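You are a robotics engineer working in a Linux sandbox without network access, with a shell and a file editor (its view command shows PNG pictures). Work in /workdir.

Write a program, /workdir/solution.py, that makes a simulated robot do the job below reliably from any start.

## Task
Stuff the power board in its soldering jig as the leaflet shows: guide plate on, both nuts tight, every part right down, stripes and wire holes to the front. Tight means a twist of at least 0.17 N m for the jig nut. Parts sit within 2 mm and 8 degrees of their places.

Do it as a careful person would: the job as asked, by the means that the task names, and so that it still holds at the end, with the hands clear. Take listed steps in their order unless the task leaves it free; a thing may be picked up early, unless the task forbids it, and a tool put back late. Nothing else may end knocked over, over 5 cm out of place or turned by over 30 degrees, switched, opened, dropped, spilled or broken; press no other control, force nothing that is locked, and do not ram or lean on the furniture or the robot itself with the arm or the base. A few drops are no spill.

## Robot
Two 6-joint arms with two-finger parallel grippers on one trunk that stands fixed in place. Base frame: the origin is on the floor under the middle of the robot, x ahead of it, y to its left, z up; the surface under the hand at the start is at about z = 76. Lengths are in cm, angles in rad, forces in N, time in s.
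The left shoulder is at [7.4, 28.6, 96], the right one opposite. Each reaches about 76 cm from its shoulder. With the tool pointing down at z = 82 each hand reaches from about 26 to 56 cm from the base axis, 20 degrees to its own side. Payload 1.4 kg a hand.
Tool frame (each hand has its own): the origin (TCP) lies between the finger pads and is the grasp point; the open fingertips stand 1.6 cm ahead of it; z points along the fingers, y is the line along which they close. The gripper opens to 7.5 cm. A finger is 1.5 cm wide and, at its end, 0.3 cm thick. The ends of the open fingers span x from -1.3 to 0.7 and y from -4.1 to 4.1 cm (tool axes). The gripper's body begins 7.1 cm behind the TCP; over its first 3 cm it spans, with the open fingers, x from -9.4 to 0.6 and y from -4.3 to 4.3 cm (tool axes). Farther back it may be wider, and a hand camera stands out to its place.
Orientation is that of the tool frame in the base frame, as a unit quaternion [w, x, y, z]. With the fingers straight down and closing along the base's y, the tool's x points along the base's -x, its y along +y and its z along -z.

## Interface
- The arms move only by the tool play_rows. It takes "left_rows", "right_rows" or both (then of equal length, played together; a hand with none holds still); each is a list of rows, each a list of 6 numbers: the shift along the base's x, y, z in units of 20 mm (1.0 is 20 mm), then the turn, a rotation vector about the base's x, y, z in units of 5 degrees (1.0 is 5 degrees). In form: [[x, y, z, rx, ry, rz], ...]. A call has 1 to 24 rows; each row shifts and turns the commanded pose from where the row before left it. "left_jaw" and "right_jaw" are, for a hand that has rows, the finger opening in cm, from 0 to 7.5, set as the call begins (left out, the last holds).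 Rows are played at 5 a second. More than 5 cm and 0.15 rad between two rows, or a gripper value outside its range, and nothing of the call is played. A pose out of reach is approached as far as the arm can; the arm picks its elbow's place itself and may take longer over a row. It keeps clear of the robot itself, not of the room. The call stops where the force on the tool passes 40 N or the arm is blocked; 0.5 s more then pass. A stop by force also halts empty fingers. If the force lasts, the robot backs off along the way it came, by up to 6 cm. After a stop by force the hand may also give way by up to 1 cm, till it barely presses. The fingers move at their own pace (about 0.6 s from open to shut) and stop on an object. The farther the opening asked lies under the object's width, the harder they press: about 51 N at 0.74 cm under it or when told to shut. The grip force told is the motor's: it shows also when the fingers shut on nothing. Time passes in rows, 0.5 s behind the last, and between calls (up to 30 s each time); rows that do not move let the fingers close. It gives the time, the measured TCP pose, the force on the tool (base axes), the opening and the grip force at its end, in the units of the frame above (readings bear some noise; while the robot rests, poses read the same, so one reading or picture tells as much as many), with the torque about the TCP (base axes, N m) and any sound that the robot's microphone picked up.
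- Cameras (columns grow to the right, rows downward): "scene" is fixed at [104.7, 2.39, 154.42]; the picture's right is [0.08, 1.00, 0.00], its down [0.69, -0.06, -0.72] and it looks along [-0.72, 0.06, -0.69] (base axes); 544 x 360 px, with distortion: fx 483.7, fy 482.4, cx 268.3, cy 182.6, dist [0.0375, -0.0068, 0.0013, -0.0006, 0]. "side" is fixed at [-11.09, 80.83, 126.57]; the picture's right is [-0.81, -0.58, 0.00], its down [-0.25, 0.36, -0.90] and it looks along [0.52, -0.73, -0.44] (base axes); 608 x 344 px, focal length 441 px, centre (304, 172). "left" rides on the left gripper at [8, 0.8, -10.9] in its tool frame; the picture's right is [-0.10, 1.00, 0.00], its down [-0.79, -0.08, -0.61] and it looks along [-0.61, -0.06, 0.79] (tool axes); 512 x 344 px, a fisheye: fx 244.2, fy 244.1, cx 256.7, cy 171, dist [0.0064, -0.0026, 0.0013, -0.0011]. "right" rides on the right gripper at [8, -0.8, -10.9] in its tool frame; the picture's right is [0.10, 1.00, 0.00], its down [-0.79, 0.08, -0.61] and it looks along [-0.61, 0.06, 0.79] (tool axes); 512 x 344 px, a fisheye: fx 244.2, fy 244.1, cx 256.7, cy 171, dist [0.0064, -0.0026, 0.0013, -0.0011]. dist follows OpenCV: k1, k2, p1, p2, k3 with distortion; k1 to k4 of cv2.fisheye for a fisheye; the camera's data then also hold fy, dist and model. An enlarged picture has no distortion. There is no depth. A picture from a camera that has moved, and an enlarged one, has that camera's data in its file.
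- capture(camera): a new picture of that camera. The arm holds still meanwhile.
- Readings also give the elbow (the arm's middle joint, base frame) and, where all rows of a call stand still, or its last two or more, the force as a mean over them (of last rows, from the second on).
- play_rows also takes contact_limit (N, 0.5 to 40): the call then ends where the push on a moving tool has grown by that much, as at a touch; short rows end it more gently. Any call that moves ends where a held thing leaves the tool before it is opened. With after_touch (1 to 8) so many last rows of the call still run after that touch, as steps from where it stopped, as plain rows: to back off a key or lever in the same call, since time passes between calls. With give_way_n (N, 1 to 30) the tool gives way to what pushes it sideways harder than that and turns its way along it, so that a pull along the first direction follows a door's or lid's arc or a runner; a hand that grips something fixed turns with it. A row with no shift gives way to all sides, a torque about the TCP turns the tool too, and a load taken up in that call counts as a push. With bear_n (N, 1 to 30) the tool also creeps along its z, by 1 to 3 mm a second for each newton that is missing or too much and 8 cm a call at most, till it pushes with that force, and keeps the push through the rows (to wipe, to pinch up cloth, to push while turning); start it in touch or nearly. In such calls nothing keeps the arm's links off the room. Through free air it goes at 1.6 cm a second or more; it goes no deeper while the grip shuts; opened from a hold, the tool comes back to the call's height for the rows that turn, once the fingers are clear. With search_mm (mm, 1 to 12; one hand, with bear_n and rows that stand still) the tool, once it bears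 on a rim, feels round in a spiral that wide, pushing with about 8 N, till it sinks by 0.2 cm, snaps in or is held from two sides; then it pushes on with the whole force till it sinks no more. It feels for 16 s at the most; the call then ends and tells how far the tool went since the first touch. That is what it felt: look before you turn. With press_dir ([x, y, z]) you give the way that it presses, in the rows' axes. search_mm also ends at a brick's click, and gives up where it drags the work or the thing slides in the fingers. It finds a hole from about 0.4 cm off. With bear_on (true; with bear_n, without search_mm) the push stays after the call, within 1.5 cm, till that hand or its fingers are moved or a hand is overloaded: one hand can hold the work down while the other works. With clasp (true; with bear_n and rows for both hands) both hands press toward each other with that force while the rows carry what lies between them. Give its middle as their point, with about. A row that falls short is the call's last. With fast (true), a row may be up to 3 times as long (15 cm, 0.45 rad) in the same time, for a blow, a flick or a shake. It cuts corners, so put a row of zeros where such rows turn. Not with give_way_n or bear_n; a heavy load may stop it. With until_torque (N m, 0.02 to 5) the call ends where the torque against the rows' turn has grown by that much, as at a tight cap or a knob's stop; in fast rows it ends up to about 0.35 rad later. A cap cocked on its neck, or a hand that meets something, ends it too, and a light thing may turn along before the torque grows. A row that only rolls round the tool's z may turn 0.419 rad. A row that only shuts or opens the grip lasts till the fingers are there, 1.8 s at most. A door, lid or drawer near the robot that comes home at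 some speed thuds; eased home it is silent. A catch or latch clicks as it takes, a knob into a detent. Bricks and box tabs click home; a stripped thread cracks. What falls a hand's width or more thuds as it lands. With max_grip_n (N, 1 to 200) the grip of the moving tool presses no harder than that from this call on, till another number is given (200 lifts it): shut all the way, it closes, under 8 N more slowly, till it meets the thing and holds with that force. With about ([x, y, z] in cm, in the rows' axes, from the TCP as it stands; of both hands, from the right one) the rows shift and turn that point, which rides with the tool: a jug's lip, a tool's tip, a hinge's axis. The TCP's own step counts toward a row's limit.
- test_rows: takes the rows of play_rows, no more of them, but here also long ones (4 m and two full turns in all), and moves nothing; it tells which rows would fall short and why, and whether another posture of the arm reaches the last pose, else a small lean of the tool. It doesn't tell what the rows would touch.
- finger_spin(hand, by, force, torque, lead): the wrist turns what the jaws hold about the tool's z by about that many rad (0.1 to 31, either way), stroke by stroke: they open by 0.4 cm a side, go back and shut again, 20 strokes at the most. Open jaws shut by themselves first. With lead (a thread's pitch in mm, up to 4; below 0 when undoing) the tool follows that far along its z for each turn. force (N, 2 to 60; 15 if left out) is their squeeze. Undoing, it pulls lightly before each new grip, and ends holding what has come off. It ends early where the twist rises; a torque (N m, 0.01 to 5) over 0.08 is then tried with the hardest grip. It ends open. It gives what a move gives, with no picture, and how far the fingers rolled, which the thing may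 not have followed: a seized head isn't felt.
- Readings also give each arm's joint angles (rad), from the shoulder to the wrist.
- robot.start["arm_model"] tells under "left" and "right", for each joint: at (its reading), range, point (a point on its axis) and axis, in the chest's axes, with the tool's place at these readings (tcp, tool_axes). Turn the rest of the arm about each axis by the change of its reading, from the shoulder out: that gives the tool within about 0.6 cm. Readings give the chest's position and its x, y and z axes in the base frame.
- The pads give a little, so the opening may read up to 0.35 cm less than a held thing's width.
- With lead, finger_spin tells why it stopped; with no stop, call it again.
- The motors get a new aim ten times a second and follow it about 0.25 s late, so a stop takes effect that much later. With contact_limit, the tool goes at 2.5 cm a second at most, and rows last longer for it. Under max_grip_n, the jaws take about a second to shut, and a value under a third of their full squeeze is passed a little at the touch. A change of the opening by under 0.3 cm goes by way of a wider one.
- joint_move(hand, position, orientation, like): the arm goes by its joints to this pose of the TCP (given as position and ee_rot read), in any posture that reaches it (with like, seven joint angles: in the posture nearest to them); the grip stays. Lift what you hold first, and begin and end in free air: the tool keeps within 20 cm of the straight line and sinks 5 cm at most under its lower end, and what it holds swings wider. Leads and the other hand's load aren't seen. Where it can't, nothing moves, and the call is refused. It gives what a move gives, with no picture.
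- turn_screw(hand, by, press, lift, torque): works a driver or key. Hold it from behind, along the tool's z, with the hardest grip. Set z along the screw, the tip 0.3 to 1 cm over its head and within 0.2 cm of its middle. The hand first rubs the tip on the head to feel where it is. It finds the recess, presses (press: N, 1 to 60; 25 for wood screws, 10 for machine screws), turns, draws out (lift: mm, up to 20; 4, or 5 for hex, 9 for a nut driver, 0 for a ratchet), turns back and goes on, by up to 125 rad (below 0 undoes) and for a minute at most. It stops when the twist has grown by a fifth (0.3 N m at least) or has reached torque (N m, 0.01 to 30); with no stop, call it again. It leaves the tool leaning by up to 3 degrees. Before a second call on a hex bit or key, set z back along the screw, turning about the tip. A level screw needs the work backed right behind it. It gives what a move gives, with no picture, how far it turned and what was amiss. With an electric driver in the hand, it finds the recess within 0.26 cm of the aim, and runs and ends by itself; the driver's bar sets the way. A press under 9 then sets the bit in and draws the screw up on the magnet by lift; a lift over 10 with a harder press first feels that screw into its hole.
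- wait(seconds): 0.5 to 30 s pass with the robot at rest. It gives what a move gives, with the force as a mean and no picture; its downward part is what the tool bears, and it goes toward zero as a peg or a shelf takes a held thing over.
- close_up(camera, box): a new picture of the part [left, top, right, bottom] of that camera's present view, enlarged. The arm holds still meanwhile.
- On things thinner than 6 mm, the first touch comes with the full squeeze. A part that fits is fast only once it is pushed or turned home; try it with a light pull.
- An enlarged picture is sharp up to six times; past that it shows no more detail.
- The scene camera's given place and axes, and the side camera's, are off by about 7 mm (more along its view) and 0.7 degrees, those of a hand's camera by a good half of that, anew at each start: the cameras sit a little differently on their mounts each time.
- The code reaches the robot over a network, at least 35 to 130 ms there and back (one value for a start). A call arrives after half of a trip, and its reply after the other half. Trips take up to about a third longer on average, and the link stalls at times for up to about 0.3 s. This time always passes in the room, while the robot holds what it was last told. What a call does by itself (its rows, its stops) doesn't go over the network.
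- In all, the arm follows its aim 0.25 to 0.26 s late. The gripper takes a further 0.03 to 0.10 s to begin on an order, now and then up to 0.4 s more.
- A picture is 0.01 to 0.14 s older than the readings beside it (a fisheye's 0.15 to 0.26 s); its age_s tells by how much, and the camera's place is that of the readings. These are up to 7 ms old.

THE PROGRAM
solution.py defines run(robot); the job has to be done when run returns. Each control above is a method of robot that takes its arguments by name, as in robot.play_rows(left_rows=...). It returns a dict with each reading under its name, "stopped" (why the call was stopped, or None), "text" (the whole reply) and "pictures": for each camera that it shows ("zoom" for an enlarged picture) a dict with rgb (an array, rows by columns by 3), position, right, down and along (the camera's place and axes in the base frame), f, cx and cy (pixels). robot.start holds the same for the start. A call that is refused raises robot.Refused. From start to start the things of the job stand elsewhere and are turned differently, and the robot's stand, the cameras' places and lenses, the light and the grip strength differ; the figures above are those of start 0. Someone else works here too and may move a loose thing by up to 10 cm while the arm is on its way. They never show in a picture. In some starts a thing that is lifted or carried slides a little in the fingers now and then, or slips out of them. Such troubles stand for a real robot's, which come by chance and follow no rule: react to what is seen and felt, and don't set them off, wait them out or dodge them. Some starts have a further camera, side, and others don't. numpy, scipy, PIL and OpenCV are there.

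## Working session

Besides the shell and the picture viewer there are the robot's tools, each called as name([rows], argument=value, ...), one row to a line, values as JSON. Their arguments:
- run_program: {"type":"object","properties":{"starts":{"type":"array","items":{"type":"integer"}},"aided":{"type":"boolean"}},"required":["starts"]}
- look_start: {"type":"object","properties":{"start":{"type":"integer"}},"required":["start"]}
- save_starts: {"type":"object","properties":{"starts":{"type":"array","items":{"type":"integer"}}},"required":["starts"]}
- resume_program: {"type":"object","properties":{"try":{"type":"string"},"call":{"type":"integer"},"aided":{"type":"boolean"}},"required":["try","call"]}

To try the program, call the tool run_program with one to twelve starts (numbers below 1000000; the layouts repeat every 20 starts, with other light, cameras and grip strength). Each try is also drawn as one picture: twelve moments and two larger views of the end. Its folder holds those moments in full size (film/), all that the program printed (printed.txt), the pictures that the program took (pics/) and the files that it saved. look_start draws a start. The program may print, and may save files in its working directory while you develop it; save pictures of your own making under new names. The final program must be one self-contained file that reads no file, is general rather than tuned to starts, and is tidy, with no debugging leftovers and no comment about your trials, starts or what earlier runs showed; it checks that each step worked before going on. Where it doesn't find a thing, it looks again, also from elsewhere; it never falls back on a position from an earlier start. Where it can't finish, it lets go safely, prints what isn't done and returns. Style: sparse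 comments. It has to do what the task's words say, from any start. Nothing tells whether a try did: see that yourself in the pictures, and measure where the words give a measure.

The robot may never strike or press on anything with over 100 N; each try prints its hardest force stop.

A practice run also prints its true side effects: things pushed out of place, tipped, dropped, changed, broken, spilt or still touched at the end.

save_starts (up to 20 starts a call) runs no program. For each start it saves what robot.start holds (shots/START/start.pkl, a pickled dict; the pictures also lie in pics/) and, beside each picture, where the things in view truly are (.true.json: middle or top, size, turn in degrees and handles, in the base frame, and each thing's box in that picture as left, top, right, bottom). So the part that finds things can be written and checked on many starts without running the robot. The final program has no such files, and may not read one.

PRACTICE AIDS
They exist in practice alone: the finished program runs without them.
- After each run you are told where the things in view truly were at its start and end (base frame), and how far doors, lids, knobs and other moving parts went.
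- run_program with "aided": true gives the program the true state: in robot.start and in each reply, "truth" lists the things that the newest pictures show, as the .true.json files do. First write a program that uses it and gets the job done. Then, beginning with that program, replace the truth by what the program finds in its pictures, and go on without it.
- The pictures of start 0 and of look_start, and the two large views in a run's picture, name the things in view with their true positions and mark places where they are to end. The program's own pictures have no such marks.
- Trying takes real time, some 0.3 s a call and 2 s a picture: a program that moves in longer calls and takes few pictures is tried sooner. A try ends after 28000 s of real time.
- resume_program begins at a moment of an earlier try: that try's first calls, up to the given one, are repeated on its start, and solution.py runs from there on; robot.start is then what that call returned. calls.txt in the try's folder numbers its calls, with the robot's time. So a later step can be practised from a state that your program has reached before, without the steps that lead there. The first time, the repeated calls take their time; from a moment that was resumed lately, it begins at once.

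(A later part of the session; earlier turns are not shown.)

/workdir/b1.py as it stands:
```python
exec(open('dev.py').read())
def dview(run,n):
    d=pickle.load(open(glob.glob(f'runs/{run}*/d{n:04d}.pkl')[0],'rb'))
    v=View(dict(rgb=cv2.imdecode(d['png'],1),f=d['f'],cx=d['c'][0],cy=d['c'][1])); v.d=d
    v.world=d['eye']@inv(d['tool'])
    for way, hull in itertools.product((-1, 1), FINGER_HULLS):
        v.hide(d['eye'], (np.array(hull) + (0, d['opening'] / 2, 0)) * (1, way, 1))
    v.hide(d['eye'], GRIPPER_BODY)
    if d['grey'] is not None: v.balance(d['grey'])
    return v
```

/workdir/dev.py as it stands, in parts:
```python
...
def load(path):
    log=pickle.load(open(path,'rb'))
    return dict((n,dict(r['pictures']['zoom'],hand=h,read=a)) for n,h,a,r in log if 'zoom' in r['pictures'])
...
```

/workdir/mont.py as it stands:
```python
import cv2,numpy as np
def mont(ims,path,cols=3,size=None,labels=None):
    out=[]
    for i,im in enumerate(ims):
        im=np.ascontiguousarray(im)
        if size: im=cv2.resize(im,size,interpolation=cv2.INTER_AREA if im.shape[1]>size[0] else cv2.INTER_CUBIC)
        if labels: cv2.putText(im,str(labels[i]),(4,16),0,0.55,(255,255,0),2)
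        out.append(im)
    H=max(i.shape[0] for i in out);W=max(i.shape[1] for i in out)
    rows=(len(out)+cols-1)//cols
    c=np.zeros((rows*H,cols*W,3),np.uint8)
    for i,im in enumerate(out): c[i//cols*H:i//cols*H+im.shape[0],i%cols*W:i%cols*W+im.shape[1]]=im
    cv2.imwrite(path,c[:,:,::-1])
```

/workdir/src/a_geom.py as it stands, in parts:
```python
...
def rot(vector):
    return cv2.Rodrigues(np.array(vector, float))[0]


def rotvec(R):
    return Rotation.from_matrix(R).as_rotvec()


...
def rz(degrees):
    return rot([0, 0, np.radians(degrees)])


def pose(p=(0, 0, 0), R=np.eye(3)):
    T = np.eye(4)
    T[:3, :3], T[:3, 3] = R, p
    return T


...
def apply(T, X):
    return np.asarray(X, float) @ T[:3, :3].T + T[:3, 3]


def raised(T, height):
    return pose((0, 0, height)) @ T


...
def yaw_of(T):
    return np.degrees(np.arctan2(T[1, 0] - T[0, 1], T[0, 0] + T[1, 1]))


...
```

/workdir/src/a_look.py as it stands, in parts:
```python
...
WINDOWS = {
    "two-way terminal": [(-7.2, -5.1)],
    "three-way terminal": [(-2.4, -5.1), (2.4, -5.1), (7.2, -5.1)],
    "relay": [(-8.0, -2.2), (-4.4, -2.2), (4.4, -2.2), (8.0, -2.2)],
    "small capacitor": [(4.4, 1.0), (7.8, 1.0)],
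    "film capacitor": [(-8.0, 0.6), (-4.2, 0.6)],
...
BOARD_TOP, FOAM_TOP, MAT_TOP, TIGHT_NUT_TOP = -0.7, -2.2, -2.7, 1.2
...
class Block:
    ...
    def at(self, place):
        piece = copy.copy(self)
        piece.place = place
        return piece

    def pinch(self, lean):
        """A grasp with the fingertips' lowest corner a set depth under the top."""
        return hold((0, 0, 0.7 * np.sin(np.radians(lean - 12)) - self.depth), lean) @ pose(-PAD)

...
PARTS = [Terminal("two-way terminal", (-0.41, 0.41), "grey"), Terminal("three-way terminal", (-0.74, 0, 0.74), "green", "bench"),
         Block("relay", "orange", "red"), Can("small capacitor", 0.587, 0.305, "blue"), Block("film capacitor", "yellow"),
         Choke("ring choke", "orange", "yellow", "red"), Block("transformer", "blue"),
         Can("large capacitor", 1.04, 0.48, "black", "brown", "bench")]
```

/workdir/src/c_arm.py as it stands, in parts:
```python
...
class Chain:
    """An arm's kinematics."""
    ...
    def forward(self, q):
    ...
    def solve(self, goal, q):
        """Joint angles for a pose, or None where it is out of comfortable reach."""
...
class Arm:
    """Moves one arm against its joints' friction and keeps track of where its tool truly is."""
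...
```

```bash
cd /workdir && ls; ls runs | tail -12; cat cl.py; grep -E "dipped|pushed|pressed|shaken|seated|terminal|relay|capac" runs/020_start0/log.txt | grep -v -E "sight_small|load |take_stock|CALL" | cut -c1-190 | head -90
```

```text
B009.pkl
D009.pkl
J009.pkl
R009.pkl
T_board.pkl
T_boardB.pkl
T_jig.pkl
T_plate.pkl
T_plateB.pkl
a1.py
a10.py
a11.py
a12.py
a13.py
a14.py
a15.py
a16.py
a17.py
a2.py
a3.py
a4.py
a5.py
a6.py
a7.py
a8.py
a9.py
an1.py
an2.py
an3.py
an4.py
b1.py
b2.py
b3.py
b4.py
b5.py
b6.py
build.py
c1.py
c2.py
c3.py
c4.py
c5.py
c6.py
c7.py
c8.py
cl.py
corr.pkl
dev.py
e1.py
e10.py
e11.py
e12.py
e2.py
e3.py
e4.py
e5.py
e6.py
e7.py
e8.py
e9.py
err3.pkl
f1.py
f2.py
f3.py
f4.py
f5.py
f6.py
fing.pkl
g1.py
harness.py
jigviews.pkl
kin.py
m1.py
m2.py
m3.py
m4.py
m5.py
m6.py
mock.py
mont.py
ov.py
pics
reach.py
reach2.py
reg.pkl
runs
s1.py
s2.py
shots
solution.py
src
src_v1
src_v2
src_v3
start0
v
vis0.py
x1.py
x2.py
017_start2
017_start3
017_start4
017_start6
018_start2
019_start1
020_start0
020_start1
020_start2
020_start3
020_start5
020_start7
import sys,re,glob
f=glob.glob('runs/'+sys.argv[1]+'/log.txt') or glob.glob('runs/'+sys.argv[1]+'/printed.txt')
a,b=int(sys.argv[2]),int(sys.argv[3]); pat=sys.argv[4] if len(sys.argv)>4 else ''
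n=0
for l in open(f[0]):
    m=re.match(r'\[(\d+) ',l)
    if m: n=int(m[1])
    if a<=n<=b and re.search(pat,l): print(re.sub(r' +',' ',re.sub(r"array|[(),']",'',l)).replace('[ ','[').rstrip()[:220])
[106 159s] dipped [0.25 0.34 0.74] [ 0.01  0.07  0.89  7.18 -6.08  0.25] F [-7.4  2.3  6. ]
[107 161s] pushed [0.1  0.03 0.59] [-0.12 -0.23  0.74  6.67 -5.76 -0.17] F [ 5.6 -1.9  9.4]
[108 163s] pressed [0.19 0.09 0.76] [ 0.16  0.08  0.78  0.12 -0.79 -0.32] F [-7.   4.5  8.7]
[109 167s] shaken [0.13 0.49 0.81] [ 0.11  0.44  0.83  1.16 -0.57 -0.21] F [ 6.2 -3.6  3. ]
[120 179s] dipped [0.5  0.56 0.98] [ 0.27  0.25  1.14  8.08 -6.07 -0.01] F [-6.5  1.8  4.5]
[121 181s] pushed [-0.1  -0.39  0.58] [-0.31 -0.62  0.72  6.21 -5.41  0.47] F [ 4.1 -1.2  4.4]
[122 183s] pressed [ 0.05 -0.16  0.14] [ 0.03 -0.13  0.14 -0.75 -0.34  0.1 ] F [-5.7  3.2  5.3]
[126 187s] seated [ 0.02  0.03 -0.02  0.02 -0.   -0.78]
[126 187s] two-way terminal (-7.2, -5.1) (np.True_, 'left', 12)
[161 248s] dipped [-0.28  0.17  0.7 ] [-0.08 -0.07  0.87  6.2   5.23 -0.01] F [-4.5 -6.6  2.2]
[162 250s] pushed [ 0.22 -0.51  0.4 ] [ 0.4  -0.74  0.56  5.9   4.8   0.28] F [7.9 5.1 0.4]
[163 252s] pressed [ 0.03 -0.13 -0.03] [ 0.01 -0.13 -0.04  0.1  -0.46 -0.06] F [-2.4 -0.3  7.2]
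[167 257s] seated [ 0.01 -0.12  0.08  0.03  0.    0.43]
[167 257s] three-way terminal (-2.4, -5.1) (np.True_, 'right', 27)
[182 280s] dipped [-0.21  0.16  0.68] [-0.   -0.1   0.86  6.95  5.36 -0.15] F [-3.8 -5.4  4.1]
[183 282s] pushed [ 0.33 -0.56 -0.08] [ 0.49 -0.78  0.06  5.91  4.39  0.04] F [7.  5.  4.2]
[184 284s] pressed [ 0.11 -0.16 -0.  ] [ 0.1  -0.16 -0.01  0.13 -0.34 -0.13] F [ 0.6 -0.3  6.6]
[188 288s] seated [ 0.02 -0.14  0.13  0.02 -0.    0.37]
[188 288s] three-way terminal (2.4, -5.1) (np.True_, 'right', 15)
[211 316s] dipped [-0.29  0.32  0.67] [-0.09  0.06  0.84  6.99  5.29 -0.04] F [-6.7 -6.1  2.6]
[212 318s] pushed [-0.15  0.06  0.48] [ 0.04 -0.19  0.64  6.55  5.04  0.15] F [7.1 6.1 8.3]
[213 321s] pressed [ 0.06 -0.12  0.01] [ 0.06 -0.11  0.01 -0.21 -0.14 -0.21] F [-8.4 -5.8  3.3]
[217 324s] seated [-0.04 -0.07  0.12  0.02 -0.    0.26]
[217 324s] three-way terminal (7.2, -5.1) (np.True_, 'right', 12)
[239 358s] dipped [0.3  0.23 0.87] [ 0.1  -0.04  1.04  7.08 -5.57 -0.43] F [-8.5  3.1  8.4]
[240 360s] pushed [0.07 0.01 0.8 ] [-0.13 -0.24  0.96  6.5  -5.38 -0.17] F [ 5.5 -2.   9.4]
[241 363s] pressed [0.27 0.44 1.16] [ 0.24  0.41  1.19  0.62 -1.02 -0.43] F [-6.3  2.9 11.1]
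[259 381s] dipped [0.39 0.42 0.89] [ 0.16  0.18  1.06  6.44 -5.86  0.16] F [-7.9  2.   6.6]
[260 383s] pushed [0.32 0.23 0.76] [ 0.09 -0.02  0.92  6.37 -5.79  0.06] F [ 5.5 -2.2  9.1]
[261 386s] pressed [0.49 0.55 1.08] [ 0.44  0.51  1.12  1.04 -1.44 -0.25] F [-8.   4.2  9.6]
[267 393s] dipped [0.24 0.14 0.74] [ 0.03 -0.09  0.9   6.12 -5.44  0.1 ] F [-3.7  0.5  4.4]
[268 395s] pushed [-0.11 -0.65  0.22] [-0.3  -0.84  0.36  5.21 -4.88  0.25] F [ 5.1 -0.2  3.9]
[269 397s] pressed [-0.02 -0.32  0.08] [-0.07 -0.3   0.09 -0.46 -1.22  0.16] F [-5.6  2.7  4.9]
[306 444s] dipped [0.27 0.52 1.03] [ 0.05  0.21  1.21  8.08 -5.59  0.09] F [-7.3  2.6  7. ]
[307 446s] pushed [-0.05  0.28  0.95] [-0.25 -0.    1.12  7.45 -5.24  0.03] F [ 3.3 -0.5  8.6]
[308 449s] pressed [0.04 0.39 1.08] [ 0.02  0.35  1.11  0.92 -0.72 -0.3 ] F [-8.8  3.9 11.1]
[309 452s] shaken [-0.04  1.58  1.18] [-0.05  1.45  1.23  3.7  -0.29  0.1 ] F [ 8.5 -3.9  3.4]
[321 466s] dipped [0.38 0.57 0.95] [ 0.14  0.32  1.12  6.54 -6.1  -0.2 ] F [-8.1  1.4  7.6]
[322 468s] pushed [0.16 0.28 0.77] [-0.07  0.02  0.94  6.58 -5.97 -0.1 ] F [ 4.  -2.5 10.9]
[323 470s] pressed [0.33 0.67 1.1 ] [ 0.27  0.61  1.14  1.41 -1.7  -0.36] F [-7.3  4.2  8.6]
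[334 482s] dipped [0.14 0.29 1.04] [-0.08  0.02  1.21  6.96 -5.79 -0.1 ] F [-8.1  2.2  8. ]
[335 484s] pushed [0.04 0.14 0.98] [-0.17 -0.12  1.14  6.67 -5.55 -0.15] F [ 3.8 -1.  11.2]
[336 486s] pressed [0.09 0.28 1.13] [ 0.06  0.25  1.15  0.81 -0.96 -0.38] F [-7.7  2.9 10.1]
[337 490s] shaken [-0.16  1.65  1.33] [-0.18  1.51  1.38  3.82 -0.43  0.31] F [ 4.4 -1.4  3.6]
[375 540s] dipped [0.24 0.3  0.82] [ 0.02  0.02  0.99  7.27 -5.78  0.08] F [-2.5  1.2  5.6]
[376 542s] pushed [ 0.07 -0.01  0.73] [-0.14 -0.26  0.89  6.57 -5.44 -0.15] F [ 4.2 -1.2  8.7]
[377 544s] pressed [ 0.05 -0.12  0.16] [ 0.04 -0.11  0.16 -0.4  -0.33 -0.38] F [-5.8  3.9  3.9]
[378 548s] shaken [-0.03 -0.05  0.18] [-0.03 -0.05  0.18 -0.07 -0.14 -0.3 ] F [ 7.2 -4.5  1.2]
[379 551s] shaken [-0.03 -0.05  0.18] [-0.03 -0.05  0.18 -0.07 -0.14 -0.3 ] F [ 4.5 -3.7  0.4]
[383 555s] seated [-0.02 -0.03  0.05  0.03  0.    0.38]
[383 555s] relay (-8.0, -2.2) (np.True_, 'left', 18)
[419 609s] dipped [0.34 0.44 0.98] [ 0.13  0.19  1.14  6.38 -5.52 -0.18] F [-8.4  2.6  3.9]
[420 611s] pushed [0.15 0.01 0.78] [-0.05 -0.24  0.94  6.48 -5.51 -0.29] F [ 7.  -1.8  6.9]
[421 613s] pressed [ 0.05 -0.3   0.71] [ 0.04 -0.28  0.71 -0.88 -0.44 -0.61] F [-8.1  4.6  5.3]
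[422 616s] shaken [-0.06 -0.03  0.11] [-0.05 -0.02  0.11 -0.51  0.02 -0.49] F [-2.4  0.8  5.6]
[426 620s] seated [ 0.03 -0.06  0.08  0.03  0.01 -0.27]
[426 620s] relay (-4.4, -2.2) (np.True_, 'left', 12)
[449 649s] dipped [-0.36  0.31  0.99] [-0.11  0.07  1.17  6.33  6.58 -0.09] F [-7.  -5.1  2.8]
[450 651s] pushed [-0.13 -0.04  0.65] [ 0.1  -0.28  0.82  6.03  6.23  0.18] F [5.1 3.8 7.2]
[451 653s] pressed [ 0.02 -0.17  0.08] [ 0.02 -0.16  0.08 -0.4  -0.04  0.24] F [-9.  -8.7  2.5]
[455 657s] seated [ 0.   -0.1   0.13  0.02 -0.01  0.65]
[455 657s] relay (4.4, -2.2) (np.True_, 'right', 15)
[478 685s] dipped [-0.16  0.17  0.59] [ 0.04 -0.07  0.75  6.19  5.35 -0.12] F [-5.1 -4.   3. ]
[479 687s] pushed [ 0.22 -0.4   0.19] [ 0.41 -0.6   0.33  5.28  4.87  0.03] F [6.  4.7 3.8]
[480 689s] pressed [-0.04 -0.09  0.01] [-0.03 -0.08  0.   -0.37  0.12 -0.12] F [-6.1 -5.2  2.1]
[484 693s] seated [-0.04 -0.09  0.16  0.01 -0.    0.4 ]
[484 693s] relay (8.0, -2.2) (np.True_, 'right', 12)
[502 717s] dipped [-0.21  0.2   0.53] [ 0.12 -0.17  0.63  8.09  7.36  0.32] F [-8.2 -6.3  2.3]
[503 720s] pushed [ 0.25 -0.44 -0.23] [ 0.56 -0.76 -0.12  7.22  7.02  0.  ] F [1.  0.8 3.1]
[504 722s] pressed [-0.07  0.02 -0.08] [-0.06  0.02 -0.08 -0.02  0.35 -0.11] F [-5.2 -4.6  6.1]
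[508 726s] seated [ 0.03 -0.05  0.12  0.    0.    0.36]
[508 726s] small capacitor (4.4, 1.0) (np.True_, 'right', 21)
[522 747s] dipped [-0.32  0.33  1.02] [ 0.07 -0.05  1.13  8.51  8.63  0.03] F [-7.9 -6.5  4.9]
[523 749s] pushed [ 0.13 -0.27  0.59] [ 0.47 -0.59  0.69  7.14  7.65 -0.22] F [ 2.4 -0.4  4.2]
[524 751s] pressed [-0.03 -0.08 -0.  ] [-0.01 -0.05 -0.   -0.74  0.51 -0.14] F [ 1.1 -1.8  8.2]
[528 756s] seated [ 0.02 -0.04  0.09  0.    0.    0.33]
[528 756s] small capacitor (7.8, 1.0) (np.True_, 'right', 15)
```

```bash
cd /workdir && cat mock.py e1.py ov.py; sed -n 1,60p dev.py; python - <<'E'
import pickle,glob,numpy as np
np.set_printoptions(precision=3,suppress=True,linewidth=200)
for s in range(20):
    d=pickle.load(open(f'shots/{s}/start.pkl','rb'))
    print(s,d['chest position'],np.array(d['chest axes'])[0],d['left_position'],d['right_position'], list(d['pictures']))
E
```

```text
"""Ideal stand-in for the robot and the vision, to catch errors in the job's logic."""
import sys,os,pickle
os.makedirs('/tmp/mock',exist_ok=True); code=open('/workdir/solution.py').read(); os.chdir('/tmp/mock'); open('log.txt','w')
exec(compile(code,'/workdir/solution.py','exec'))
START=pickle.load(open('/workdir/shots/%s/start.pkl'%sys.argv[1],'rb')); DX=float(sys.argv[2]) if len(sys.argv)>2 else 0
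TRUE={'transformer':[(52.4,-8.4)],'ring choke':[(52.4,-15.2)],'large capacitor':[(52.4,-21.6),(52.4,-27.6)],'small capacitor':[(47.2,-21.6),(47.2,-27.6)],
 'film capacitor':[(47,-8.4),(47,-14.8)],'relay':[(42.2,y) for y in (-8.4,-14.8,-21.6,-27.6)],'three-way terminal':[(37.6,y) for y in (-14.8,-21.6,-27.6)],'two-way terminal':[(37.6,-8.4)]}
W=[[k,pose((x,y,77.5+SIZES[k][2]),rz(-90))] for k in TRUE for x,y in TRUE[k]]+[['nut',pose((35.8,y,78.2),rz(-90))] for y in (6,14)]
W+=[['jig',pose((46.4,10,79.37),rz(-90))],['board',pose((45.2,30.5,77.8))],['guide plate',pose((45.2,45.5,78.2))]]
for w in W: w[1][0,3]+=DX
Arm.BAND=Arm.BAND*1e-3; Arm.PLAY=Arm.PLAY*0; Arm.STIFFNESS=Arm.STIFFNESS*100; Arm.SCATTER=Arm.SCATTER*0.1
class Robot:
    class Refused(Exception): pass
    def __init__(s):
        s.start=START; chest=pose(START["chest position"], rot(rotvec(np.array(START["chest axes"]).T)))
        s.ch={a:Chain(START['arm_model'][a],chest) for a in('left','right')}; s.q={a:np.array(START[a+'_joint angles'])[Chain.JOINTS] for a in s.ch}
        s.w={a:7.5 for a in s.ch}; s.held={}; s.clock=0; s.turn=0
    def T(s,a): return s.ch[a].forward(s.q[a])[0]
    def reply(s):
        r=dict(clock=s.clock,stopped=None,text='')
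        for a in s.ch: r.update({a+'_joint angles':list(np.insert(s.q[a],2,0)),a+'_grip_width':s.w[a],a+'_finger_force':0,a+'_ft_force':[0,0,0],a+'_wrist_torque':[0,0,0.3 if a in s.held and s.held[a][0][0]=='nut' and s.held[a][0][1][2,3]<80.95 else 0.08],a+'_position':list(s.T(a)[:3,3])})
        return r
    def play_rows(s,**k):
        for a in s.ch:
            if a+'_rows' not in k: continue
            rows=k[a+'_rows']; assert 1<=len(rows)<=24; s.clock+=len(rows)*0.2+0.6
            if a+'_jaw' in k:
                j=k[a+'_jaw']; s.held.pop(a,None); s.w[a]=j
                for w in W:
                    p,L={'board':((0,1.2,1.5),3.4),'guide plate':((0,-2,1.1),3.0),'jig':((0,0,-99),1)}.get(w[0]) or ((0,0,-0.6),SIZES[w[0]][0])
                    if norm(apply(w[1],p)-apply(s.T(a),PAD))<1.2 and j<L: s.held[a]=(w,inv(s.T(a))@w[1]); s.w[a]=L-0.05
            T=s.T(a)
            for r in rows:
                f=3 if k.get('fast') else 1; assert norm(r[:3])*2<=5*f and np.radians(norm(r[3:])*5)<=0.15*f
                T=pose(T[:3,3]+2*np.array(r[:3]),rot(np.radians(5*np.array(r[3:])))@T[:3,:3]); s.q[a]=s.ch[a].solve(T,s.q[a])
            if a in s.held:
                w,l=s.held[a]; w[1]=s.T(a)@l
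                if w[0]=='nut' and k.get('fast'): w[1][2,3]=max(80.9,w[1][2,3]-0.15)
        return s.reply()
    def close_up(s,camera,box):
        s.clock+=0.2; s.cam=camera
        return dict(pictures=dict(zoom=dict(rgb=np.full((64,64,3),100,np.uint8),f=30,cx=32,cy=32)),stopped=None,text='',clock=s.clock)
R=Robot()
def cam(): return getattr(Dev.job,R.cam).eye@inv(R.T(R.cam))
def nearest(name,view,T,d):
    view.covariance=np.diag([1e-4]*3+[1e-6]*3); view.points=99; view.marks.append((T,np.zeros((1,7)),1.0))
    c=[cam()@w[1] for w in W if w[0]==name and norm((cam()@w[1]-T)[:3,3])<d]
    if c and name=='nut': c=[pose(c[0][:3,3],T[:3,:3])]
    return c[0] if c else None
Large.match=lambda s,v,T,slack,level=False: nearest(s.name,v,T,2*slack+0.3)
Large.seek=lambda s,v,c,r,y: nearest(s.name,v,v.world@pose(c),r)
Block.fit=lambda s,v,T,spread,sunk=0: nearest(s.name,v,T,1.0)
for c in (Block,Terminal,Choke,Can): c.marked=lambda *a: True
View.scan=lambda v,k,c,r,y: [w[1] for w in W if w[0]==k.name and norm(w[1][:2,3]-c[:2])<min(r,11)]
View.share_of=lambda *a: 1.0
def learn(s): s.grey=np.ones(3)*50; return True
Arm.learn_camera=learn
if len(sys.argv)>3: exec(sys.argv[3])
run(R)
exec(open('b1.py').read().split('\n\n')[0] if False else ''.join(open('b1.py').readlines()[:10]))
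def show(T): return np.r_[T[:3, 3], np.degrees(rotvec(T[:3, :3]))]
import sys,glob,cv2,re
from mont import mont
d=sys.argv[1]; a,b=int(sys.argv[2]),int(sys.argv[3]); cols=int(sys.argv[4]) if len(sys.argv)>4 else 4
fs=[f for f in sorted(glob.glob(f'runs/{d}*/o*.jpg')) if a<=int(f[-8:-4])<=b]
ims=[cv2.imread(f)[:,:,::-1] for f in fs]
if cols>3: ims=[cv2.resize(i,None,fx=1600/cols/512,fy=1600/cols/512,interpolation=cv2.INTER_AREA) for i in ims]
mont(ims,'v/a.png',cols); print(len(fs))
import glob,pickle,sys,time
from mont import mont
for f in sorted(glob.glob('/workdir/src/*.py')):
    exec(compile(open(f).read(),f,'exec'))
np.set_printoptions(linewidth=200,suppress=True,precision=3)
from scipy.optimize import least_squares
def camT(p): return pose(p['position'],Rotation.from_matrix(np.c_[p['right'],p['down'],p['along']]).as_matrix())
def qR(q): return Rotation.from_quat([q[1],q[2],q[3],q[0]]).as_matrix()
def load(path):
    log=pickle.load(open(path,'rb'))
    return dict((n,dict(r['pictures']['zoom'],hand=h,read=a)) for n,h,a,r in log if 'zoom' in r['pictures'])
def draw(v,T,X,scale=1,col=(255,0,255),im=None,r=1):
    if im is None: im=cv2.resize(v.rgb,None,fx=scale,fy=scale,interpolation=cv2.INTER_CUBIC)
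    for u in (v.project(T,np.asarray(X)[:,:3])+0.5)*scale-0.5:
        if np.abs(u).max()<5000: cv2.circle(im,(int(u[0]*16),int(u[1]*16)),int(16*r),col,-1,cv2.LINE_AA,4)
    return im
def getview(p,TE,w=7.5):
    v=View(p)
    X=[(0.85,sg*(w/2+y),z) for sg in (-1,1) for y,z in ((0.9,-3.5),(0.9,-4),(1.2,-4),(1.0,-4.5),(1.4,-4.5),(0.7,-3))]
    f=np.median(v.sample(v.project(TE,np.array(X,float))),0)
    for sg in (-1,1):
        for h in FINGER_HULLS: v.hide(TE,(np.array(h)+(0,w/2,0))*(1,sg,1))
    v.hide(TE,GRIPPER_BODY)
    v.balance(f); return v
COL={'grey':(150,150,160),'black':(0,0,0),'bench':(30,70,50),'green':(0,200,80),'khaki':(220,210,140),'brown':(120,60,30),'pink':(255,160,190),'red':(255,0,0),'orange':(255,130,0),'yellow':(255,255,0),'blue':(0,60,255)}
def labim(v):
    im=np.array([COL[n] for n,_ in PALETTE],np.uint8)[v.labels]; im[v.hidden>0]=(v.rgb[v.hidden>0]//2+100); return im
def data009():
    L={s:load(f'runs/009_start{s}/log.pkl') for s in range(1,9)}
    P,TE,E=pickle.load(open('fing.pkl','rb'))
    for k in TE: TE[k]=TE[k]@pose((0.1,0,-0.07))
    V={}
    for s in L:
        G={h:getview(L[s][n],TE[s,h]).grey for h,n in (('left','surveyL_0'),('right','surveyR_0'))}
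        for n,p in L[s].items():
            if n[:2] in('fL','fR'): continue
            h=p['hand'];v=getview(p,TE[s,h]); v.balance(G[h]); v.hand=h; v.eye=TE[s,h]; a=p['read']
            v.tool=pose(a[h+'_position'],qR(a[h+'_ee_rot'])); v.q=np.array(a[h+'_joint angles'])[[0,1,3,4,5,6]]
            v.W=TE[s,h]@inv(v.tool); V[s,n[:-2]]=v
    return V
def fixed_outline(x,y,w,h,z,n,m,sign=0):
    c=corners(x,y,w,h,z); return np.vstack([line(c[i-1],c[i],n if i%2 else m,sign) for i in range(4)])
def wm(T,f,eye): return moved(T,f(apply(inv(T),eye)))
def bundle(V,Ts,model,par,names,reaches,fixpose=False):
    keys=list(Ts)
    for reach in reaches:
        rowsJ=[];rowsr=[];N=len(names)+6*len(keys)
        for j,k in enumerate(keys):
            v=V[k];T=Ts[k];eye=inv(T)[:3,3];m=model(par,eye,k);f,n,seen,good=v.find_edges(T,m,reach)
            r0=((v.project(T,m[:,:3])-f)*n).sum(1); J=np.zeros((len(m),N))
            for i,a in enumerate(names):
                m2=model(dict(par,**{a:par[a]+1e-5}),eye,k)
                if len(m2)==len(m): J[:,i]=np.clip((((v.project(T,m2[:,:3])-f)*n).sum(1)-r0)/1e-5,-200,200)
            if not fixpose:
              for i in range(6): J[:,len(names)+6*j+i]=(((v.project(T@nudge(np.eye(6)[i]*1e-6),m[:,:3])-f)*n).sum(1)-r0)/1e-6
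            rowsJ.append(J[good]);rowsr.append(r0[good])
        J=np.vstack(rowsJ);r=np.concatenate(rowsr);x=np.zeros(N)
        for _ in range(6):
            e=r+J@x;w=1/(1+(e/max(.4,reach/4))**2); x=-np.linalg.solve(J.T@(J*w[:,None])+np.eye(N)*10,J.T@(w*r))
        for i,a in enumerate(names): par[a]=float(par[a]+x[i])
0 [0.0, -0.01, 96.0] [ 1. -0.  0.] [26.96, 4.71, 98.92] [32.07, -23.1, 98.73] ['scene', 'right', 'left', 'side']
1 [-0.01, 0.0, 96.0] [ 1. -0.  0.] [26.21, 8.1, 98.81] [23.86, -48.8, 98.4] ['scene', 'right', 'left', 'side']
2 [-0.01, -0.02, 96.0] [ 1. -0.  0.] [26.81, 5.75, 98.94] [31.91, -23.17, 98.69] ['scene', 'right', 'left', 'side']
3 [-0.02, -0.01, 96.0] [ 1. -0.  0.] [25.93, 8.41, 98.78] [28.21, -17.82, 102.96] ['scene', 'right', 'left', 'side']
4 [0.01, -0.01, 96.0] [ 1. -0.  0.] [26.06, 8.77, 98.7] [23.98, -48.96, 98.4] ['scene', 'right', 'left', 'side']
5 [0.01, -0.0, 96.0] [ 1. -0.  0.] [26.99, 4.85, 98.87] [23.95, -48.99, 98.36] ['scene', 'right', 'left', 'side']
6 [0.02, -0.0, 96.01] [ 1. -0.  0.] [26.34, 5.91, 98.89] [23.88, -48.96, 98.45] ['scene', 'right', 'left', 'side']
7 [-0.02, 0.0, 96.0] [ 1. -0.  0.] [25.9, 8.09, 98.81] [24.04, -48.95, 98.49] ['scene', 'right', 'left', 'side']
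8 [-0.0, -0.0, 96.01] [ 1. -0.  0.] [26.94, 5.0, 98.94] [23.91, -49.03, 98.41] ['scene', 'right', 'left', 'side']
9 [-0.0, -0.0, 96.01] [ 1. -0.  0.] [26.76, 5.66, 98.92] [31.71, -23.6, 101.1] ['scene', 'right', 'left', 'side']
10 [-0.01, -0.01, 95.98] [ 1. -0.  0.] [26.31, 7.39, 98.79] [23.73, -48.89, 101.18] ['scene', 'right', 'left', 'side']
11 [-0.0, -0.01, 95.99] [ 1. -0.  0.] [26.27, 6.52, 101.48] [23.95, -48.94, 98.5] ['scene', 'right', 'left', 'side']
12 [-0.01, -0.01, 96.0] [ 1. -0.  0.] [31.13, 11.47, 98.81] [24.0, -49.02, 98.44] ['scene', 'right', 'left', 'side']
13 [-0.01, 0.01, 95.99] [ 1. -0.  0.] [26.5, 5.6, 99.0] [27.32, -19.09, 103.12] ['scene', 'right', 'left', 'side']
14 [-0.01, -0.01, 96.0] [ 1. -0.  0.] [31.64, 10.9, 98.82] [23.88, -49.03, 101.2] ['scene', 'right', 'left', 'side']
15 [-0.01, 0.0, 95.99] [ 1. -0.  0.] [26.03, 8.95, 98.68] [31.88, -23.56, 98.65] ['scene', 'right', 'left', 'side']
16 [-0.01, -0.0, 96.01] [ 1. -0.  0.] [27.07, 4.5, 98.94] [23.91, -49.13, 98.4] ['scene', 'right', 'left', 'side']
17 [0.0, -0.01, 95.99] [ 1. -0.  0.] [26.81, 5.84, 100.94] [24.01, -49.03, 98.49] ['scene', 'right', 'left', 'side']
18 [0.01, -0.01, 95.99] [ 1. -0.  0.] [26.69, 4.65, 98.94] [23.86, -48.87, 98.45] ['scene', 'right', 'left', 'side']
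19 [-0.0, -0.0, 95.99] [ 1. -0.  0.] [26.42, 7.35, 98.79] [33.13, -21.25, 98.67] ['scene', 'right', 'left', 'side']
```

```bash
cd /workdir && ls shots/3 shots/3/pics; python - <<'E'
import json,glob,numpy as np
for s in range(20):
    f=glob.glob(f'shots/{s}/pics/*scene*.true.json')[0]
    d=json.load(open(f))
    if s==0: print(str(d)[:900])
    L=d if isinstance(d,list) else d['things']
    out=[]
    for t in L:
        n=t.get('name') or t.get('label')
        if any(k in n for k in ('jig','transformer','foam','board','plate','leaflet','mat')): out.append((n[:9],t.get('middle') or t.get('top'),t.get('turn')))
    print(s,len(L),str(out).replace("'",'')[:330])
E
```

```text
shots/3:
pics
start.pkl

shots/3/pics:
000_left.json
000_left.png
000_left.true.json
000_right.json
000_right.png
000_right.true.json
000_scene.json
000_scene.png
000_scene.true.json
000_side.json
000_side.png
000_side.true.json
{'time_s': 0.0, 'things': [{'name': 'bare power board', 'centre': [45.2, 30.5, 79.0], 'size': [20.0, 13.0, 2.8], 'yaw': 0.0, 'tilt': 0, 'foot_top_z': [77.6, 80.4], 'box': [339, 211, 429, 294]}, {'name': 'guide plate', 'centre': [45.2, 45.5, 78.9], 'size': [24.4, 13.4, 2.6], 'yaw': 0.0, 'tilt': 0, 'foot_top_z': [77.6, 80.2], 'box': [403, 199, 514, 300]}, {'name': 'transformer', 'centre': [52.4, -8.4, 78.8], 'size': [4.2, 3.5, 3.6], 'yaw': -90.0, 'tilt': 0, 'foot_top_z': [77.0, 80.6], 'box': [170, 274, 196, 301]}, {'name': 'ring choke', 'centre': [52.4, -15.2, 78.9], 'size': [2.8, 1.6, 3.8], 'yaw': -90.0, 'tilt': 0, 'foot_top_z': [77.0, 80.8], 'box': [138, 283, 155, 299]}, {'name': 'large capacitor', 'centre': [52.4, -21.6, 79.0], 'size': [2.5, 2.5, 4.0], 'yaw': -90.0, 'tilt': 0, 'foot_top_z': [77.0, 81.0], 'box': [99, 280, 118, 303]}, {'name': 'large capacitor', 'centre':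 [52.4, -27.6, 79
0 16 [(bare powe, None, None), (guide pla, None, None), (transform, None, None)]
1 16 [(bare powe, None, None), (guide pla, None, None), (transform, None, None)]
2 16 [(bare powe, None, None), (guide pla, None, None), (transform, None, None)]
3 16 [(bare powe, None, None), (guide pla, None, None), (transform, None, None)]
4 16 [(bare powe, None, None), (guide pla, None, None), (transform, None, None)]
5 16 [(bare powe, None, None), (guide pla, None, None), (transform, None, None)]
6 16 [(bare powe, None, None), (guide pla, None, None), (transform, None, None)]
7 16 [(bare powe, None, None), (guide pla, None, None), (transform, None, None)]
8 16 [(bare powe, None, None), (guide pla, None, None), (transform, None, None)]
9 16 [(bare powe, None, None), (guide pla, None, None), (transform, None, None)]
10 16 [(bare powe, None, None), (guide pla, None, None), (transform, None, None)]
11 16 [(bare powe, None, None), (guide pla, None, None), (transform, None, None)]
12 16 [(bare powe, None, None), (guide pla, None, None), (transform, None, None)]
13 16 [(bare powe, None, None), (guide pla, None, None), (transform, None, None)]
14 16 [(bare powe, None, None), (guide pla, None, None), (transform, None, None)]
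15 16 [(bare powe, None, None), (guide pla, None, None), (transform, None, None)]
16 16 [(bare powe, None, None), (guide pla, None, None), (transform, None, None)]
17 16 [(bare powe, None, None), (guide pla, None, None), (transform, None, None)]
18 16 [(bare powe, None, None), (guide pla, None, None), (transform, None, None)]
19 16 [(bare powe, None, None), (guide pla, None, None), (transform, None, None)]
```

```bash
cd /workdir && python - <<'E'
import json,glob,numpy as np
for s in range(20):
    L={}
    for f in glob.glob(f'shots/{s}/pics/*.true.json'):
        for t in json.load(open(f))['things']: L[t['name'],tuple(t['centre'])]=t.get('yaw')
    if s==0: print(L); L0=L
    else: print(s,[ (k,v) for k,v in L.items() if k not in L0 or L0[k]!=v])
E
cat > h1.py <<'E'
from dev import *
import glob
START=pickle.load(open('shots/0/start.pkl','rb'))
chest=pose(START["chest position"], rot(rotvec(np.array(START["chest axes"]).T)))
for run in sorted(glob.glob('runs/020*')):
    S=pickle.load(open('shots/%s/start.pkl'%run.split('start')[1],'rb'))
    out={}
    for f in sorted(glob.glob(run+'/d*.pkl')):
        d=pickle.load(open(f,'rb'))
        if d['plate'] is None or len(d['blocks'])<2: continue
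        ch=Chain(S['arm_model'][d['side']],chest)
        T=ch.forward(d['q'])[0]
        if abs(T[1,3]-10)>14: continue
        out.setdefault(d['side'],[]).append(np.r_[(d['tool']-T)[:3,3],np.degrees(rotvec(d['tool'][:3,:3]@T[:3,:3].T))]); P=d['plate']
    print(run,P[:3,3],yaw_of(P),{k:np.median(v,0).round(1) for k,v in out.items()})
E
python h1.py
```

```text
{('bare power board', (45.2, 30.5, 79.0)): 0.0, ('guide plate', (45.2, 45.5, 78.9)): 0.0, ('transformer', (52.4, -8.4, 78.8)): -90.0, ('ring choke', (52.4, -15.2, 78.9)): -90.0, ('large capacitor', (52.4, -21.6, 79.0)): -90.0, ('large capacitor', (52.4, -27.6, 79.0)): -90.0, ('small capacitor', (47.2, -21.6, 78.5)): -90.0, ('small capacitor', (47.2, -27.6, 78.5)): -90.0, ('film capacitor', (47.0, -8.4, 78.3)): -90.0, ('film capacitor', (47.0, -14.8, 78.3)): -90.0, ('relay', (42.2, -8.4, 78.3)): -90.0, ('relay', (42.2, -14.8, 78.3)): -90.0, ('relay', (42.2, -21.6, 78.3)): -90.0, ('relay', (42.2, -27.6, 78.3)): -90.0, ('three-way terminal', (37.6, -14.8, 78.3)): -90.0, ('three-way terminal', (37.6, -21.6, 78.3)): -90.0}
1 []
2 []
3 []
4 []
5 []
6 []
7 []
8 []
9 []
10 []
11 []
12 []
13 []
14 []
15 []
16 []
17 []
18 []
19 []
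runs/020_start0 [46.7   10.146 79.649] -87.66232187696086 {'left': array([-0.1,  0.3, -0.1,  1.1,  0. , -0.1]), 'right': array([ 0.7, -0.6, -0.5, -2.3,  0.6,  1.9])}
runs/020_start1 [46.169  9.929 79.801] -92.55520881463696 {'left': array([ 0.1, -0.2,  0.2, -1.3, -1.7, -0. ]), 'right': array([-0.4,  0.3,  0. , -1.9, -2.3, -2.4])}
runs/020_start2 [47.035 10.545 79.582] -86.22849490037264 {'left': array([ 0.2,  0.3, -0.1, -1. , -0.4,  0.1]), 'right': array([ 0.3,  0.8,  0. ,  1.9, -1.8,  0.8])}
runs/020_start3 [45.732  9.319 79.434] -93.29670951331276 {'left': array([-0.2, -0.3, -0.6, -2.4,  3.6,  0.5]), 'right': array([-0.4, -1.2, -0.6, -2.5,  0.8, -2.5])}
runs/020_start5 [46.55  10.794 78.04 ] -92.95392297364182 {'left': array([ 0. ,  0.5, -1.5, -0.2, -3.2, -4.9]), 'right': array([ 0.,  0., -0.,  0.,  0.,  0.])}
runs/020_start7 [46.27   9.884 79.831] -89.96753579749416 {'left': array([-0.2, -0. ,  0.1,  1.6,  0.3,  0. ]), 'right': array([-0.1, -0.1,  0.1, -1.2, -0.9, -1.4])}
```

```bash
cd /workdir && cat > h2.py <<'E'
from dev import *
START=pickle.load(open('shots/0/start.pkl','rb'))
class R: start=START
A={s:Arm(R,s) for s in ('left','right')}
print(A['left'].chain.limits.T, A['left'].chain.points, A['left'].chain.tool)
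P=pose((46.4,10,79.7),rz(-90))
K={k.name:k for k in PARTS}
def ext(arm,T):
    c=arm.chain; q=c.solve(T,c.at)
    if q is None: return 9,None
    T,_=c.forward(np.r_[q[:3],c.at[3:]]); w=apply(T@inv(c.tool),c.points[3]); sh=apply(c.forward(np.r_[q[0],c.at[1:]])[0]@inv(c.tool),c.points[1])
    return norm(w-sh)/(norm(c.points[2]-c.points[1])+norm(c.points[3]-c.points[2])),q
def row(name,side,T,k,yaw=0):
    out=[]
    for lean in range(18,61,6):
        G=T@pose(R=rz(yaw))@k.pinch(lean)
        e,q=ext(A[side],G); e2,_=ext(A[side],raised(G,4.5))
        lim='' if q is None or ((q>A[side].chain.limits[:,0]+0.1)&(q<A[side].chain.limits[:,1]-0.1)).all() else '!'
        out.append('%d:%.3f/%.3f%s'%(lean,e,e2,lim) if e<9 else '%d:-'%lean)
    print(name,side,yaw,' '.join(out))
def foam(n,x,y,side,yaw=0): row('foam %s %s'%(n,y),side,pose((x,y,77.5+K[n].height),rz(-90)),K[n],yaw)
def win(n,i,side,yaw=0): row('win %s %s'%(n,i),side,P@pose((*WINDOWS[n][i],BOARD_TOP+K[n].height)),K[n],yaw)
foam('film capacitor',47,-8.4,'left');foam('film capacitor',47,-14.8,'left');win('film capacitor',1,'right');win('film capacitor',0,'right')
foam('transformer',52.4,-8.4,'left');win('transformer',0,'right');foam('ring choke',52.4,-15.2,'left');win('ring choke',0,'right')
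win('large capacitor',0,'right');win('large capacitor',0,'right',20);win('large capacitor',0,'right',35);win('large capacitor',1,'right');win('three-way terminal',0,'right');foam('three-way terminal',37.6,-14.8,'left')
E
python h2.py
```

```text
[[-2.583 -1.536  0.035 -1.536  0.035 -2.059]
 [ 3.019  2.059  3.054  1.536  3.107  2.059]] [[  6.006  29.989  91.91 ]
 [  7.416  28.569  96.   ]
 [ 13.434  22.477 120.97 ]
 [ 31.121   4.604 122.98 ]
 [ 33.93    1.763 115.6  ]
 [ 31.191   4.584 112.05 ]] [[-1.     0.017  0.012 26.951]
 [ 0.017  1.     0.003  4.695]
 [-0.012  0.003 -1.    98.9  ]
 [ 0.     0.     0.     1.   ]]
foam film capacitor -8.4 left 0 18:- 24:0.973/0.992 30:0.937/0.955 36:0.902/0.919 42:0.868/0.884 48:0.835/0.850 54:0.805/0.816 60:0.776/0.785
foam film capacitor -14.8 left 0 18:- 24:- 30:- 36:- 42:0.971/0.985 48:0.941/0.953 54:0.912/0.923 60:0.885/0.893
win film capacitor 1 right 0 18:- 24:- 30:- 36:0.997/9.000 42:0.965/0.982 48:0.934/0.950 54:0.905/0.918 60:0.877/0.887
win film capacitor 0 right 0 18:- 24:- 30:- 36:- 42:- 48:0.998/9.000 54:0.970/0.983 60:0.943/0.953
foam transformer -8.4 left 0 18:- 24:- 30:- 36:0.972/0.989 42:0.935/0.951 48:0.900/0.914 54:0.867/0.879 60:0.836/0.845
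win transformer 0 right 0 18:- 24:- 30:- 36:- 42:- 48:- 54:0.989/9.000 60:0.960/0.971
foam ring choke -15.2 left 0 18:- 24:- 30:- 36:- 42:- 48:- 54:0.972/0.982 60:0.944/0.951
win ring choke 0 right 0 18:- 24:- 30:- 36:- 42:0.977/0.994 48:0.943/0.959 54:0.911/0.924 60:0.881/0.891
win large capacitor 0 right 0 18:- 24:- 30:0.977/0.998 36:0.938/0.959 42:0.901/0.921 48:0.865/0.884 54:0.831/0.847 60:0.800/0.812
win large capacitor 0 right 20 18:- 24:0.993/9.000 30:0.945/0.967 36:0.898/0.919 42:0.852/0.871 48:0.808/0.826 54:0.767/0.782 60:0.730/0.742
win large capacitor 0 right 35 18:- 24:0.986/9.000 30:0.935/0.957 36:0.885/0.906 42:0.836/0.856 48:0.790/0.808 54:0.747/0.762 60:0.709/0.720
win large capacitor 1 right 0 18:- 24:0.960/0.983 30:0.919/0.942 36:0.879/0.901 42:0.840/0.861 48:0.802/0.821 54:0.766/0.783 60:0.733/0.747
win three-way terminal 0 right 0 18:- 24:0.971/0.992 30:0.940/0.961 36:0.910/0.930 42:0.881/0.900 48:0.853/0.870 54:0.826/0.841 60:0.800/0.812
foam three-way terminal -14.8 left 0 18:0.995/9.000 24:0.967/0.986 30:0.940/0.959 36:0.914/0.932 42:0.889/0.906 48:0.866/0.880 54:0.843/0.855 60:0.821/0.831
```

```bash
cd /workdir && for s in 0 1 2 3 7; do echo == $s; grep -n -E "Trying|thud|heard|sound|left the|leaves|slip" runs/020_start$s/log.txt runs/020_start$s/printed.txt | cut -c1-260 | grep -v Trace | head -12; done; grep -l -i -E "slipped|left the" runs/*/printed.txt runs/*/log.txt 2>/dev/null
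```

```text
== 0
runs/020_start0/printed.txt:4:Trying again: the fingers missed the three-way terminal
runs/020_start0/printed.txt:8:Trying again: the relay won't go into its window
runs/020_start0/printed.txt:9:Trying again: the relay won't go into its window
runs/020_start0/printed.txt:16:Trying again: a film capacitor isn't where it was
runs/020_start0/printed.txt:17:Trying again: a film capacitor isn't where it was
runs/020_start0/printed.txt:18:Trying again: a film capacitor isn't where it was
runs/020_start0/printed.txt:19:Trying again: a film capacitor isn't where it was
== 1
runs/020_start1/printed.txt:4:Trying again: the nut slipped out of the fingers
runs/020_start1/printed.txt:5:Trying again: the nut won't start on its stud
runs/020_start1/printed.txt:6:Trying again: the nut won't start on its stud
runs/020_start1/printed.txt:7:Trying again: the nut won't start on its stud
== 2
runs/020_start2/printed.txt:4:Trying again: a three-way terminal isn't where it was
runs/020_start2/printed.txt:5:Trying again: a three-way terminal isn't where it was
runs/020_start2/printed.txt:6:Trying again: a three-way terminal isn't where it was
runs/020_start2/printed.txt:7:Trying again: a three-way terminal isn't where it was
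== 3
runs/020_start3/printed.txt:4:Trying again: the nut won't start on its stud
runs/020_start3/printed.txt:5:Trying again: the nut won't start on its stud
runs/020_start3/printed.txt:6:Trying again: the nut won't start on its stud
runs/020_start3/printed.txt:7:Trying again: the nut won't start on its stud
== 7
runs/020_start7/printed.txt:2:Trying again: the guide plate slipped out of the fingers
runs/020_start7/printed.txt:5:Trying again: the nut won't start on its stud
runs/020_start7/printed.txt:6:Trying again: the nut won't start on its stud
runs/020_start7/printed.txt:7:Trying again: the nut won't start on its stud
runs/020_start7/printed.txt:8:Trying again: the nut won't start on its stud
runs/020_start1/printed.txt
runs/020_start7/printed.txt
```

```bash
cd /workdir && grep -n "plate" runs/020_start7/log.txt | cut -c1-200| head -30; echo; python cl.py 020_start7 40 75 | head -60; echo ======; grep -n -E "grip|nut (down|turn|pull)" runs/020_start1/log.txt | cut -c1-170 | head -24
```

```text
47:[43 67s] sight_large ('guide plate', array([-35.72,  -1.45,  -1.24,   0.  ,   0.  ,  89.48]))
50:[45 69s] sight_large ('guide plate', array([-35.83,  -1.43,  -1.23,   0.  ,   0.  ,  89.6 ]))
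56:[50 75s] sight_large ('guide plate', array([-35.67,  -1.04,  -1.32,   0.  ,   0.  ,  89.85]))
59:[52 77s] sight_large ('guide plate', array([-35.65,  -1.01,  -1.28,   0.  ,   0.  ,  89.72]))
65:[59 88s] load guide plate [ 0.12  0.01 -0.17 -1.79 -0.11  0.12] 0.96 379
69:[63 92s] load guide plate [-0.   -0.    0.   -0.01 -0.   -0.  ] 0.97 385
78:[69 110s] load guide plate [-0.    0.   -0.   -0.    0.05 -0.  ] 0.96 380
85:[73 115s] sight_large ('guide plate', array([-0.08, -0.11,  0.33,  0.  ,  0.  , -0.01]))
86:[73 115s] plate done [-0.08 -0.11  0.    0.    0.   -0.01]

[40 62s] go left [44. 26. 94.] miss [-0.11 -0.01 0.3 -0. 0.02 -0.27]
[41 62s] observe left [-0.02 -0.02 -0.01 -0.18 0.07 0.01] 472
[42 67s] go left [44.98 43.4 85.44] miss [-0.15 0.29 -0.19 -0.26 0.04 0.5 ]
[43 67s] observe left [0.02 0. 0.04 0.01 -0.09 0.01] 423
[43 67s] sight_large guide plate [-35.72 -1.45 -1.24 0. 0. 89.48]
[44 69s] go left [44.91 43.52 82.76] miss [0.01 -0.07 -0.1 -0.18 -0.02 -0.25]
[45 69s] observe left [-0.03 -0.06 -0.08 -0.17 0.1 -0.01] 372
[45 69s] sight_large guide plate [-35.83 -1.43 -1.23 0. 0. 89.6 ]
[46 71s] go left [44.93 43.63 80.57] miss [-0.04 0.01 0.03 0.09 -0.32 0.06]
[46 71s] settle True 0 [-0.03 0.01 0.03 0.09 -0.32 0.06]
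[47 72s] grip 0 2.97 55.2
[49 75s] go left [44.93 43.63 85.57] miss [-0.12 -0.03 -0.64 -0.07 0.11 0.23]
[50 75s] observe left [0.01 -0.02 0. -0.07 -0.04 0. ] 458
[50 75s] sight_large guide plate [-35.67 -1.04 -1.32 0. 0. 89.85]
[51 77s] go left [45.32 43.47 82.68] miss [-0.07 -0.33 -1.25 -0.8 1.77 0.36]
[52 77s] observe left [-0.01 -0.03 -0.05 -0.09 0.07 -0. ] 407
[52 77s] sight_large guide plate [-35.65 -1.01 -1.28 0. 0. 89.72]
[53 79s] go left [45.36 43.46 80.51] miss [0.26 -0.17 0.09 0.02 0.16 0.23]
[55 81s] settle True 2 [-0.11 0.05 0.11 -0.21 0.63 -0. ]
[56 83s] grip 0 2.95 55.2
[57 84s] go left [45.39 43.37 86.7 ] miss [0.37 0.2 0.8 0.42 -0.94 0.06]
[58 88s] go left [44.33 9.7 86.7 ] miss [0.05 0.42 0.05 0.55 -0.73 0.28]
[59 88s] load guide plate [0.12 0.01 -0.17 -1.79 -0.11 0.12] 0.96 379
[59 88s] observe left [-0.01 -0.17 0.01 -0.14 -0.09 -0.12] 101
[60 90s] go left [44.5 9.7 85.13] miss [-0.37 0.05 0.2 0.49 -0.24 0.17]
[62 92s] settle True 2 [0.02 0.01 -0.04 0.21 0.33 -0.03]
[63 92s] load guide plate [-0. -0. 0. -0.01 -0. -0. ] 0.97 385
[63 92s] observe left [-0.03 0.1 -0.06 0.12 0.14 0.05] 102
[64 95s] held_off [-0.12 -0.14 1.77 -0.04 0.01 0.2 ]
[65 98s] held_off [-0.11 -0.11 1.37 -0.09 0.03 0.09]
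[65 98s] held_off [-0.11 -0.11 1.37 -0.09 0.03 0.09]
[66 102s] held_off [-0.14 -0.01 0.35 0.26 0.06 0.09]
[66 102s] held_off [-0.14 -0.01 0.35 0.26 0.06 0.09]
[67 106s] held_off [-0.15 -0.03 0.26 0.15 0.11 0.09]
[67 106s] held_off [-0.15 -0.03 0.26 0.15 0.11 0.09]
[69 110s] load guide plate [-0. 0. -0. -0. 0.05 -0. ] 0.96 380
[69 110s] observe left [0.01 -0.08 -0. -0.05 -0.08 -0.05] 98
[69 110s] held_off [-0.07 -0.02 0.26 0.23 0.12 -0.08]
[70 111s] go left [44.22 9.89 82.38] miss [0. 0. 0. 0. 0. 0.]
[71 113s] grip 4.95 4.95 0.1
[72 115s] go left [44.22 9.89 87.38] miss [-0.26 0.07 -0.59 0.14 0.61 0.04]
[73 115s] observe left [0.02 -0.01 0.03 -0.07 -0.12 0. ] 463
[73 115s] sight_large guide plate [-0.08 -0.11 0.33 0. 0. -0.01]
[73 115s] plate done [-0.08 -0.11 0. 0. 0. -0.01]
[74 118s] go left [32. 30. 94.] miss [0.07 -0.22 -0.95 0.18 0.78 -0.64]
[75 122s] go right [39.27 3.88 90.83] miss [0.29 0.15 0.34 0.13 -0.39 -0.31]
======
25:[24 36s] grip ((0,), 3.34, 57.5)
38:[35 54s] grip ((5.34,), 5.35, 0.1)
53:[48 76s] grip ((0,), 2.97, 58.0)
74:[62 97s] grip ((4.970000000000001,), 4.94, 0.0)
100:[82 131s] grip ((0,), 2.35, 57.2)
112:[91 144s] grip ((0,), 2.29, 58.3)
123:[103 160s] nut down [-0.19  0.46  2.49  0.97  0.11 -0.09]
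125:[104 166s] nut turned [-0.37  0.39  2.5   1.36  0.31  0.36]
127:[105 167s] nut pulled [-0.53  0.28  2.81  0.97  0.89 -0.45]
135:[112 182s] nut down [ 0.02  0.16  2.89  0.11 -0.65  0.31]
137:[113 188s] nut turned [-0.36  0.39  2.44  1.47  0.38  0.3 ]
139:[114 189s] nut pulled [-0.64  0.19  2.91  0.82  1.34 -0.41]
156:[139 222s] nut down [-0.24  0.37  2.45  0.74  0.26  0.28]
158:[140 227s] nut turned [-0.35  0.4   2.51  1.85  0.01  0.55]
160:[141 229s] nut pulled [-0.7  -0.05  3.32  0.35  1.36 -0.23]
171:[155 250s] nut down [-0.26  0.57  2.56  1.4   0.51  0.01]
173:[156 256s] nut turned [-0.32  0.36  2.43  1.74  0.2   0.4 ]
175:[157 258s] nut pulled [-0.59 -0.    3.01  0.57  1.11 -0.36]
181:[163 270s] grip ((4.279999999999999,), 4.29, 0.0)
192:[170 278s] grip ((0,), 2.27, 57.6)
209:[184 295s] nut down [-0.03  0.15  2.93  0.09  0.22 -0.58]
211:[185 301s] nut turned [-0.28  0.1   3.03  0.69  0.07  0.56]
213:[186 302s] nut pulled [-0.72 -0.18  3.04 -0.09  1.05  0.13]
230:[204 328s] nut down [ 0.03  0.27  3.05  0.51  0.2  -0.58]
```

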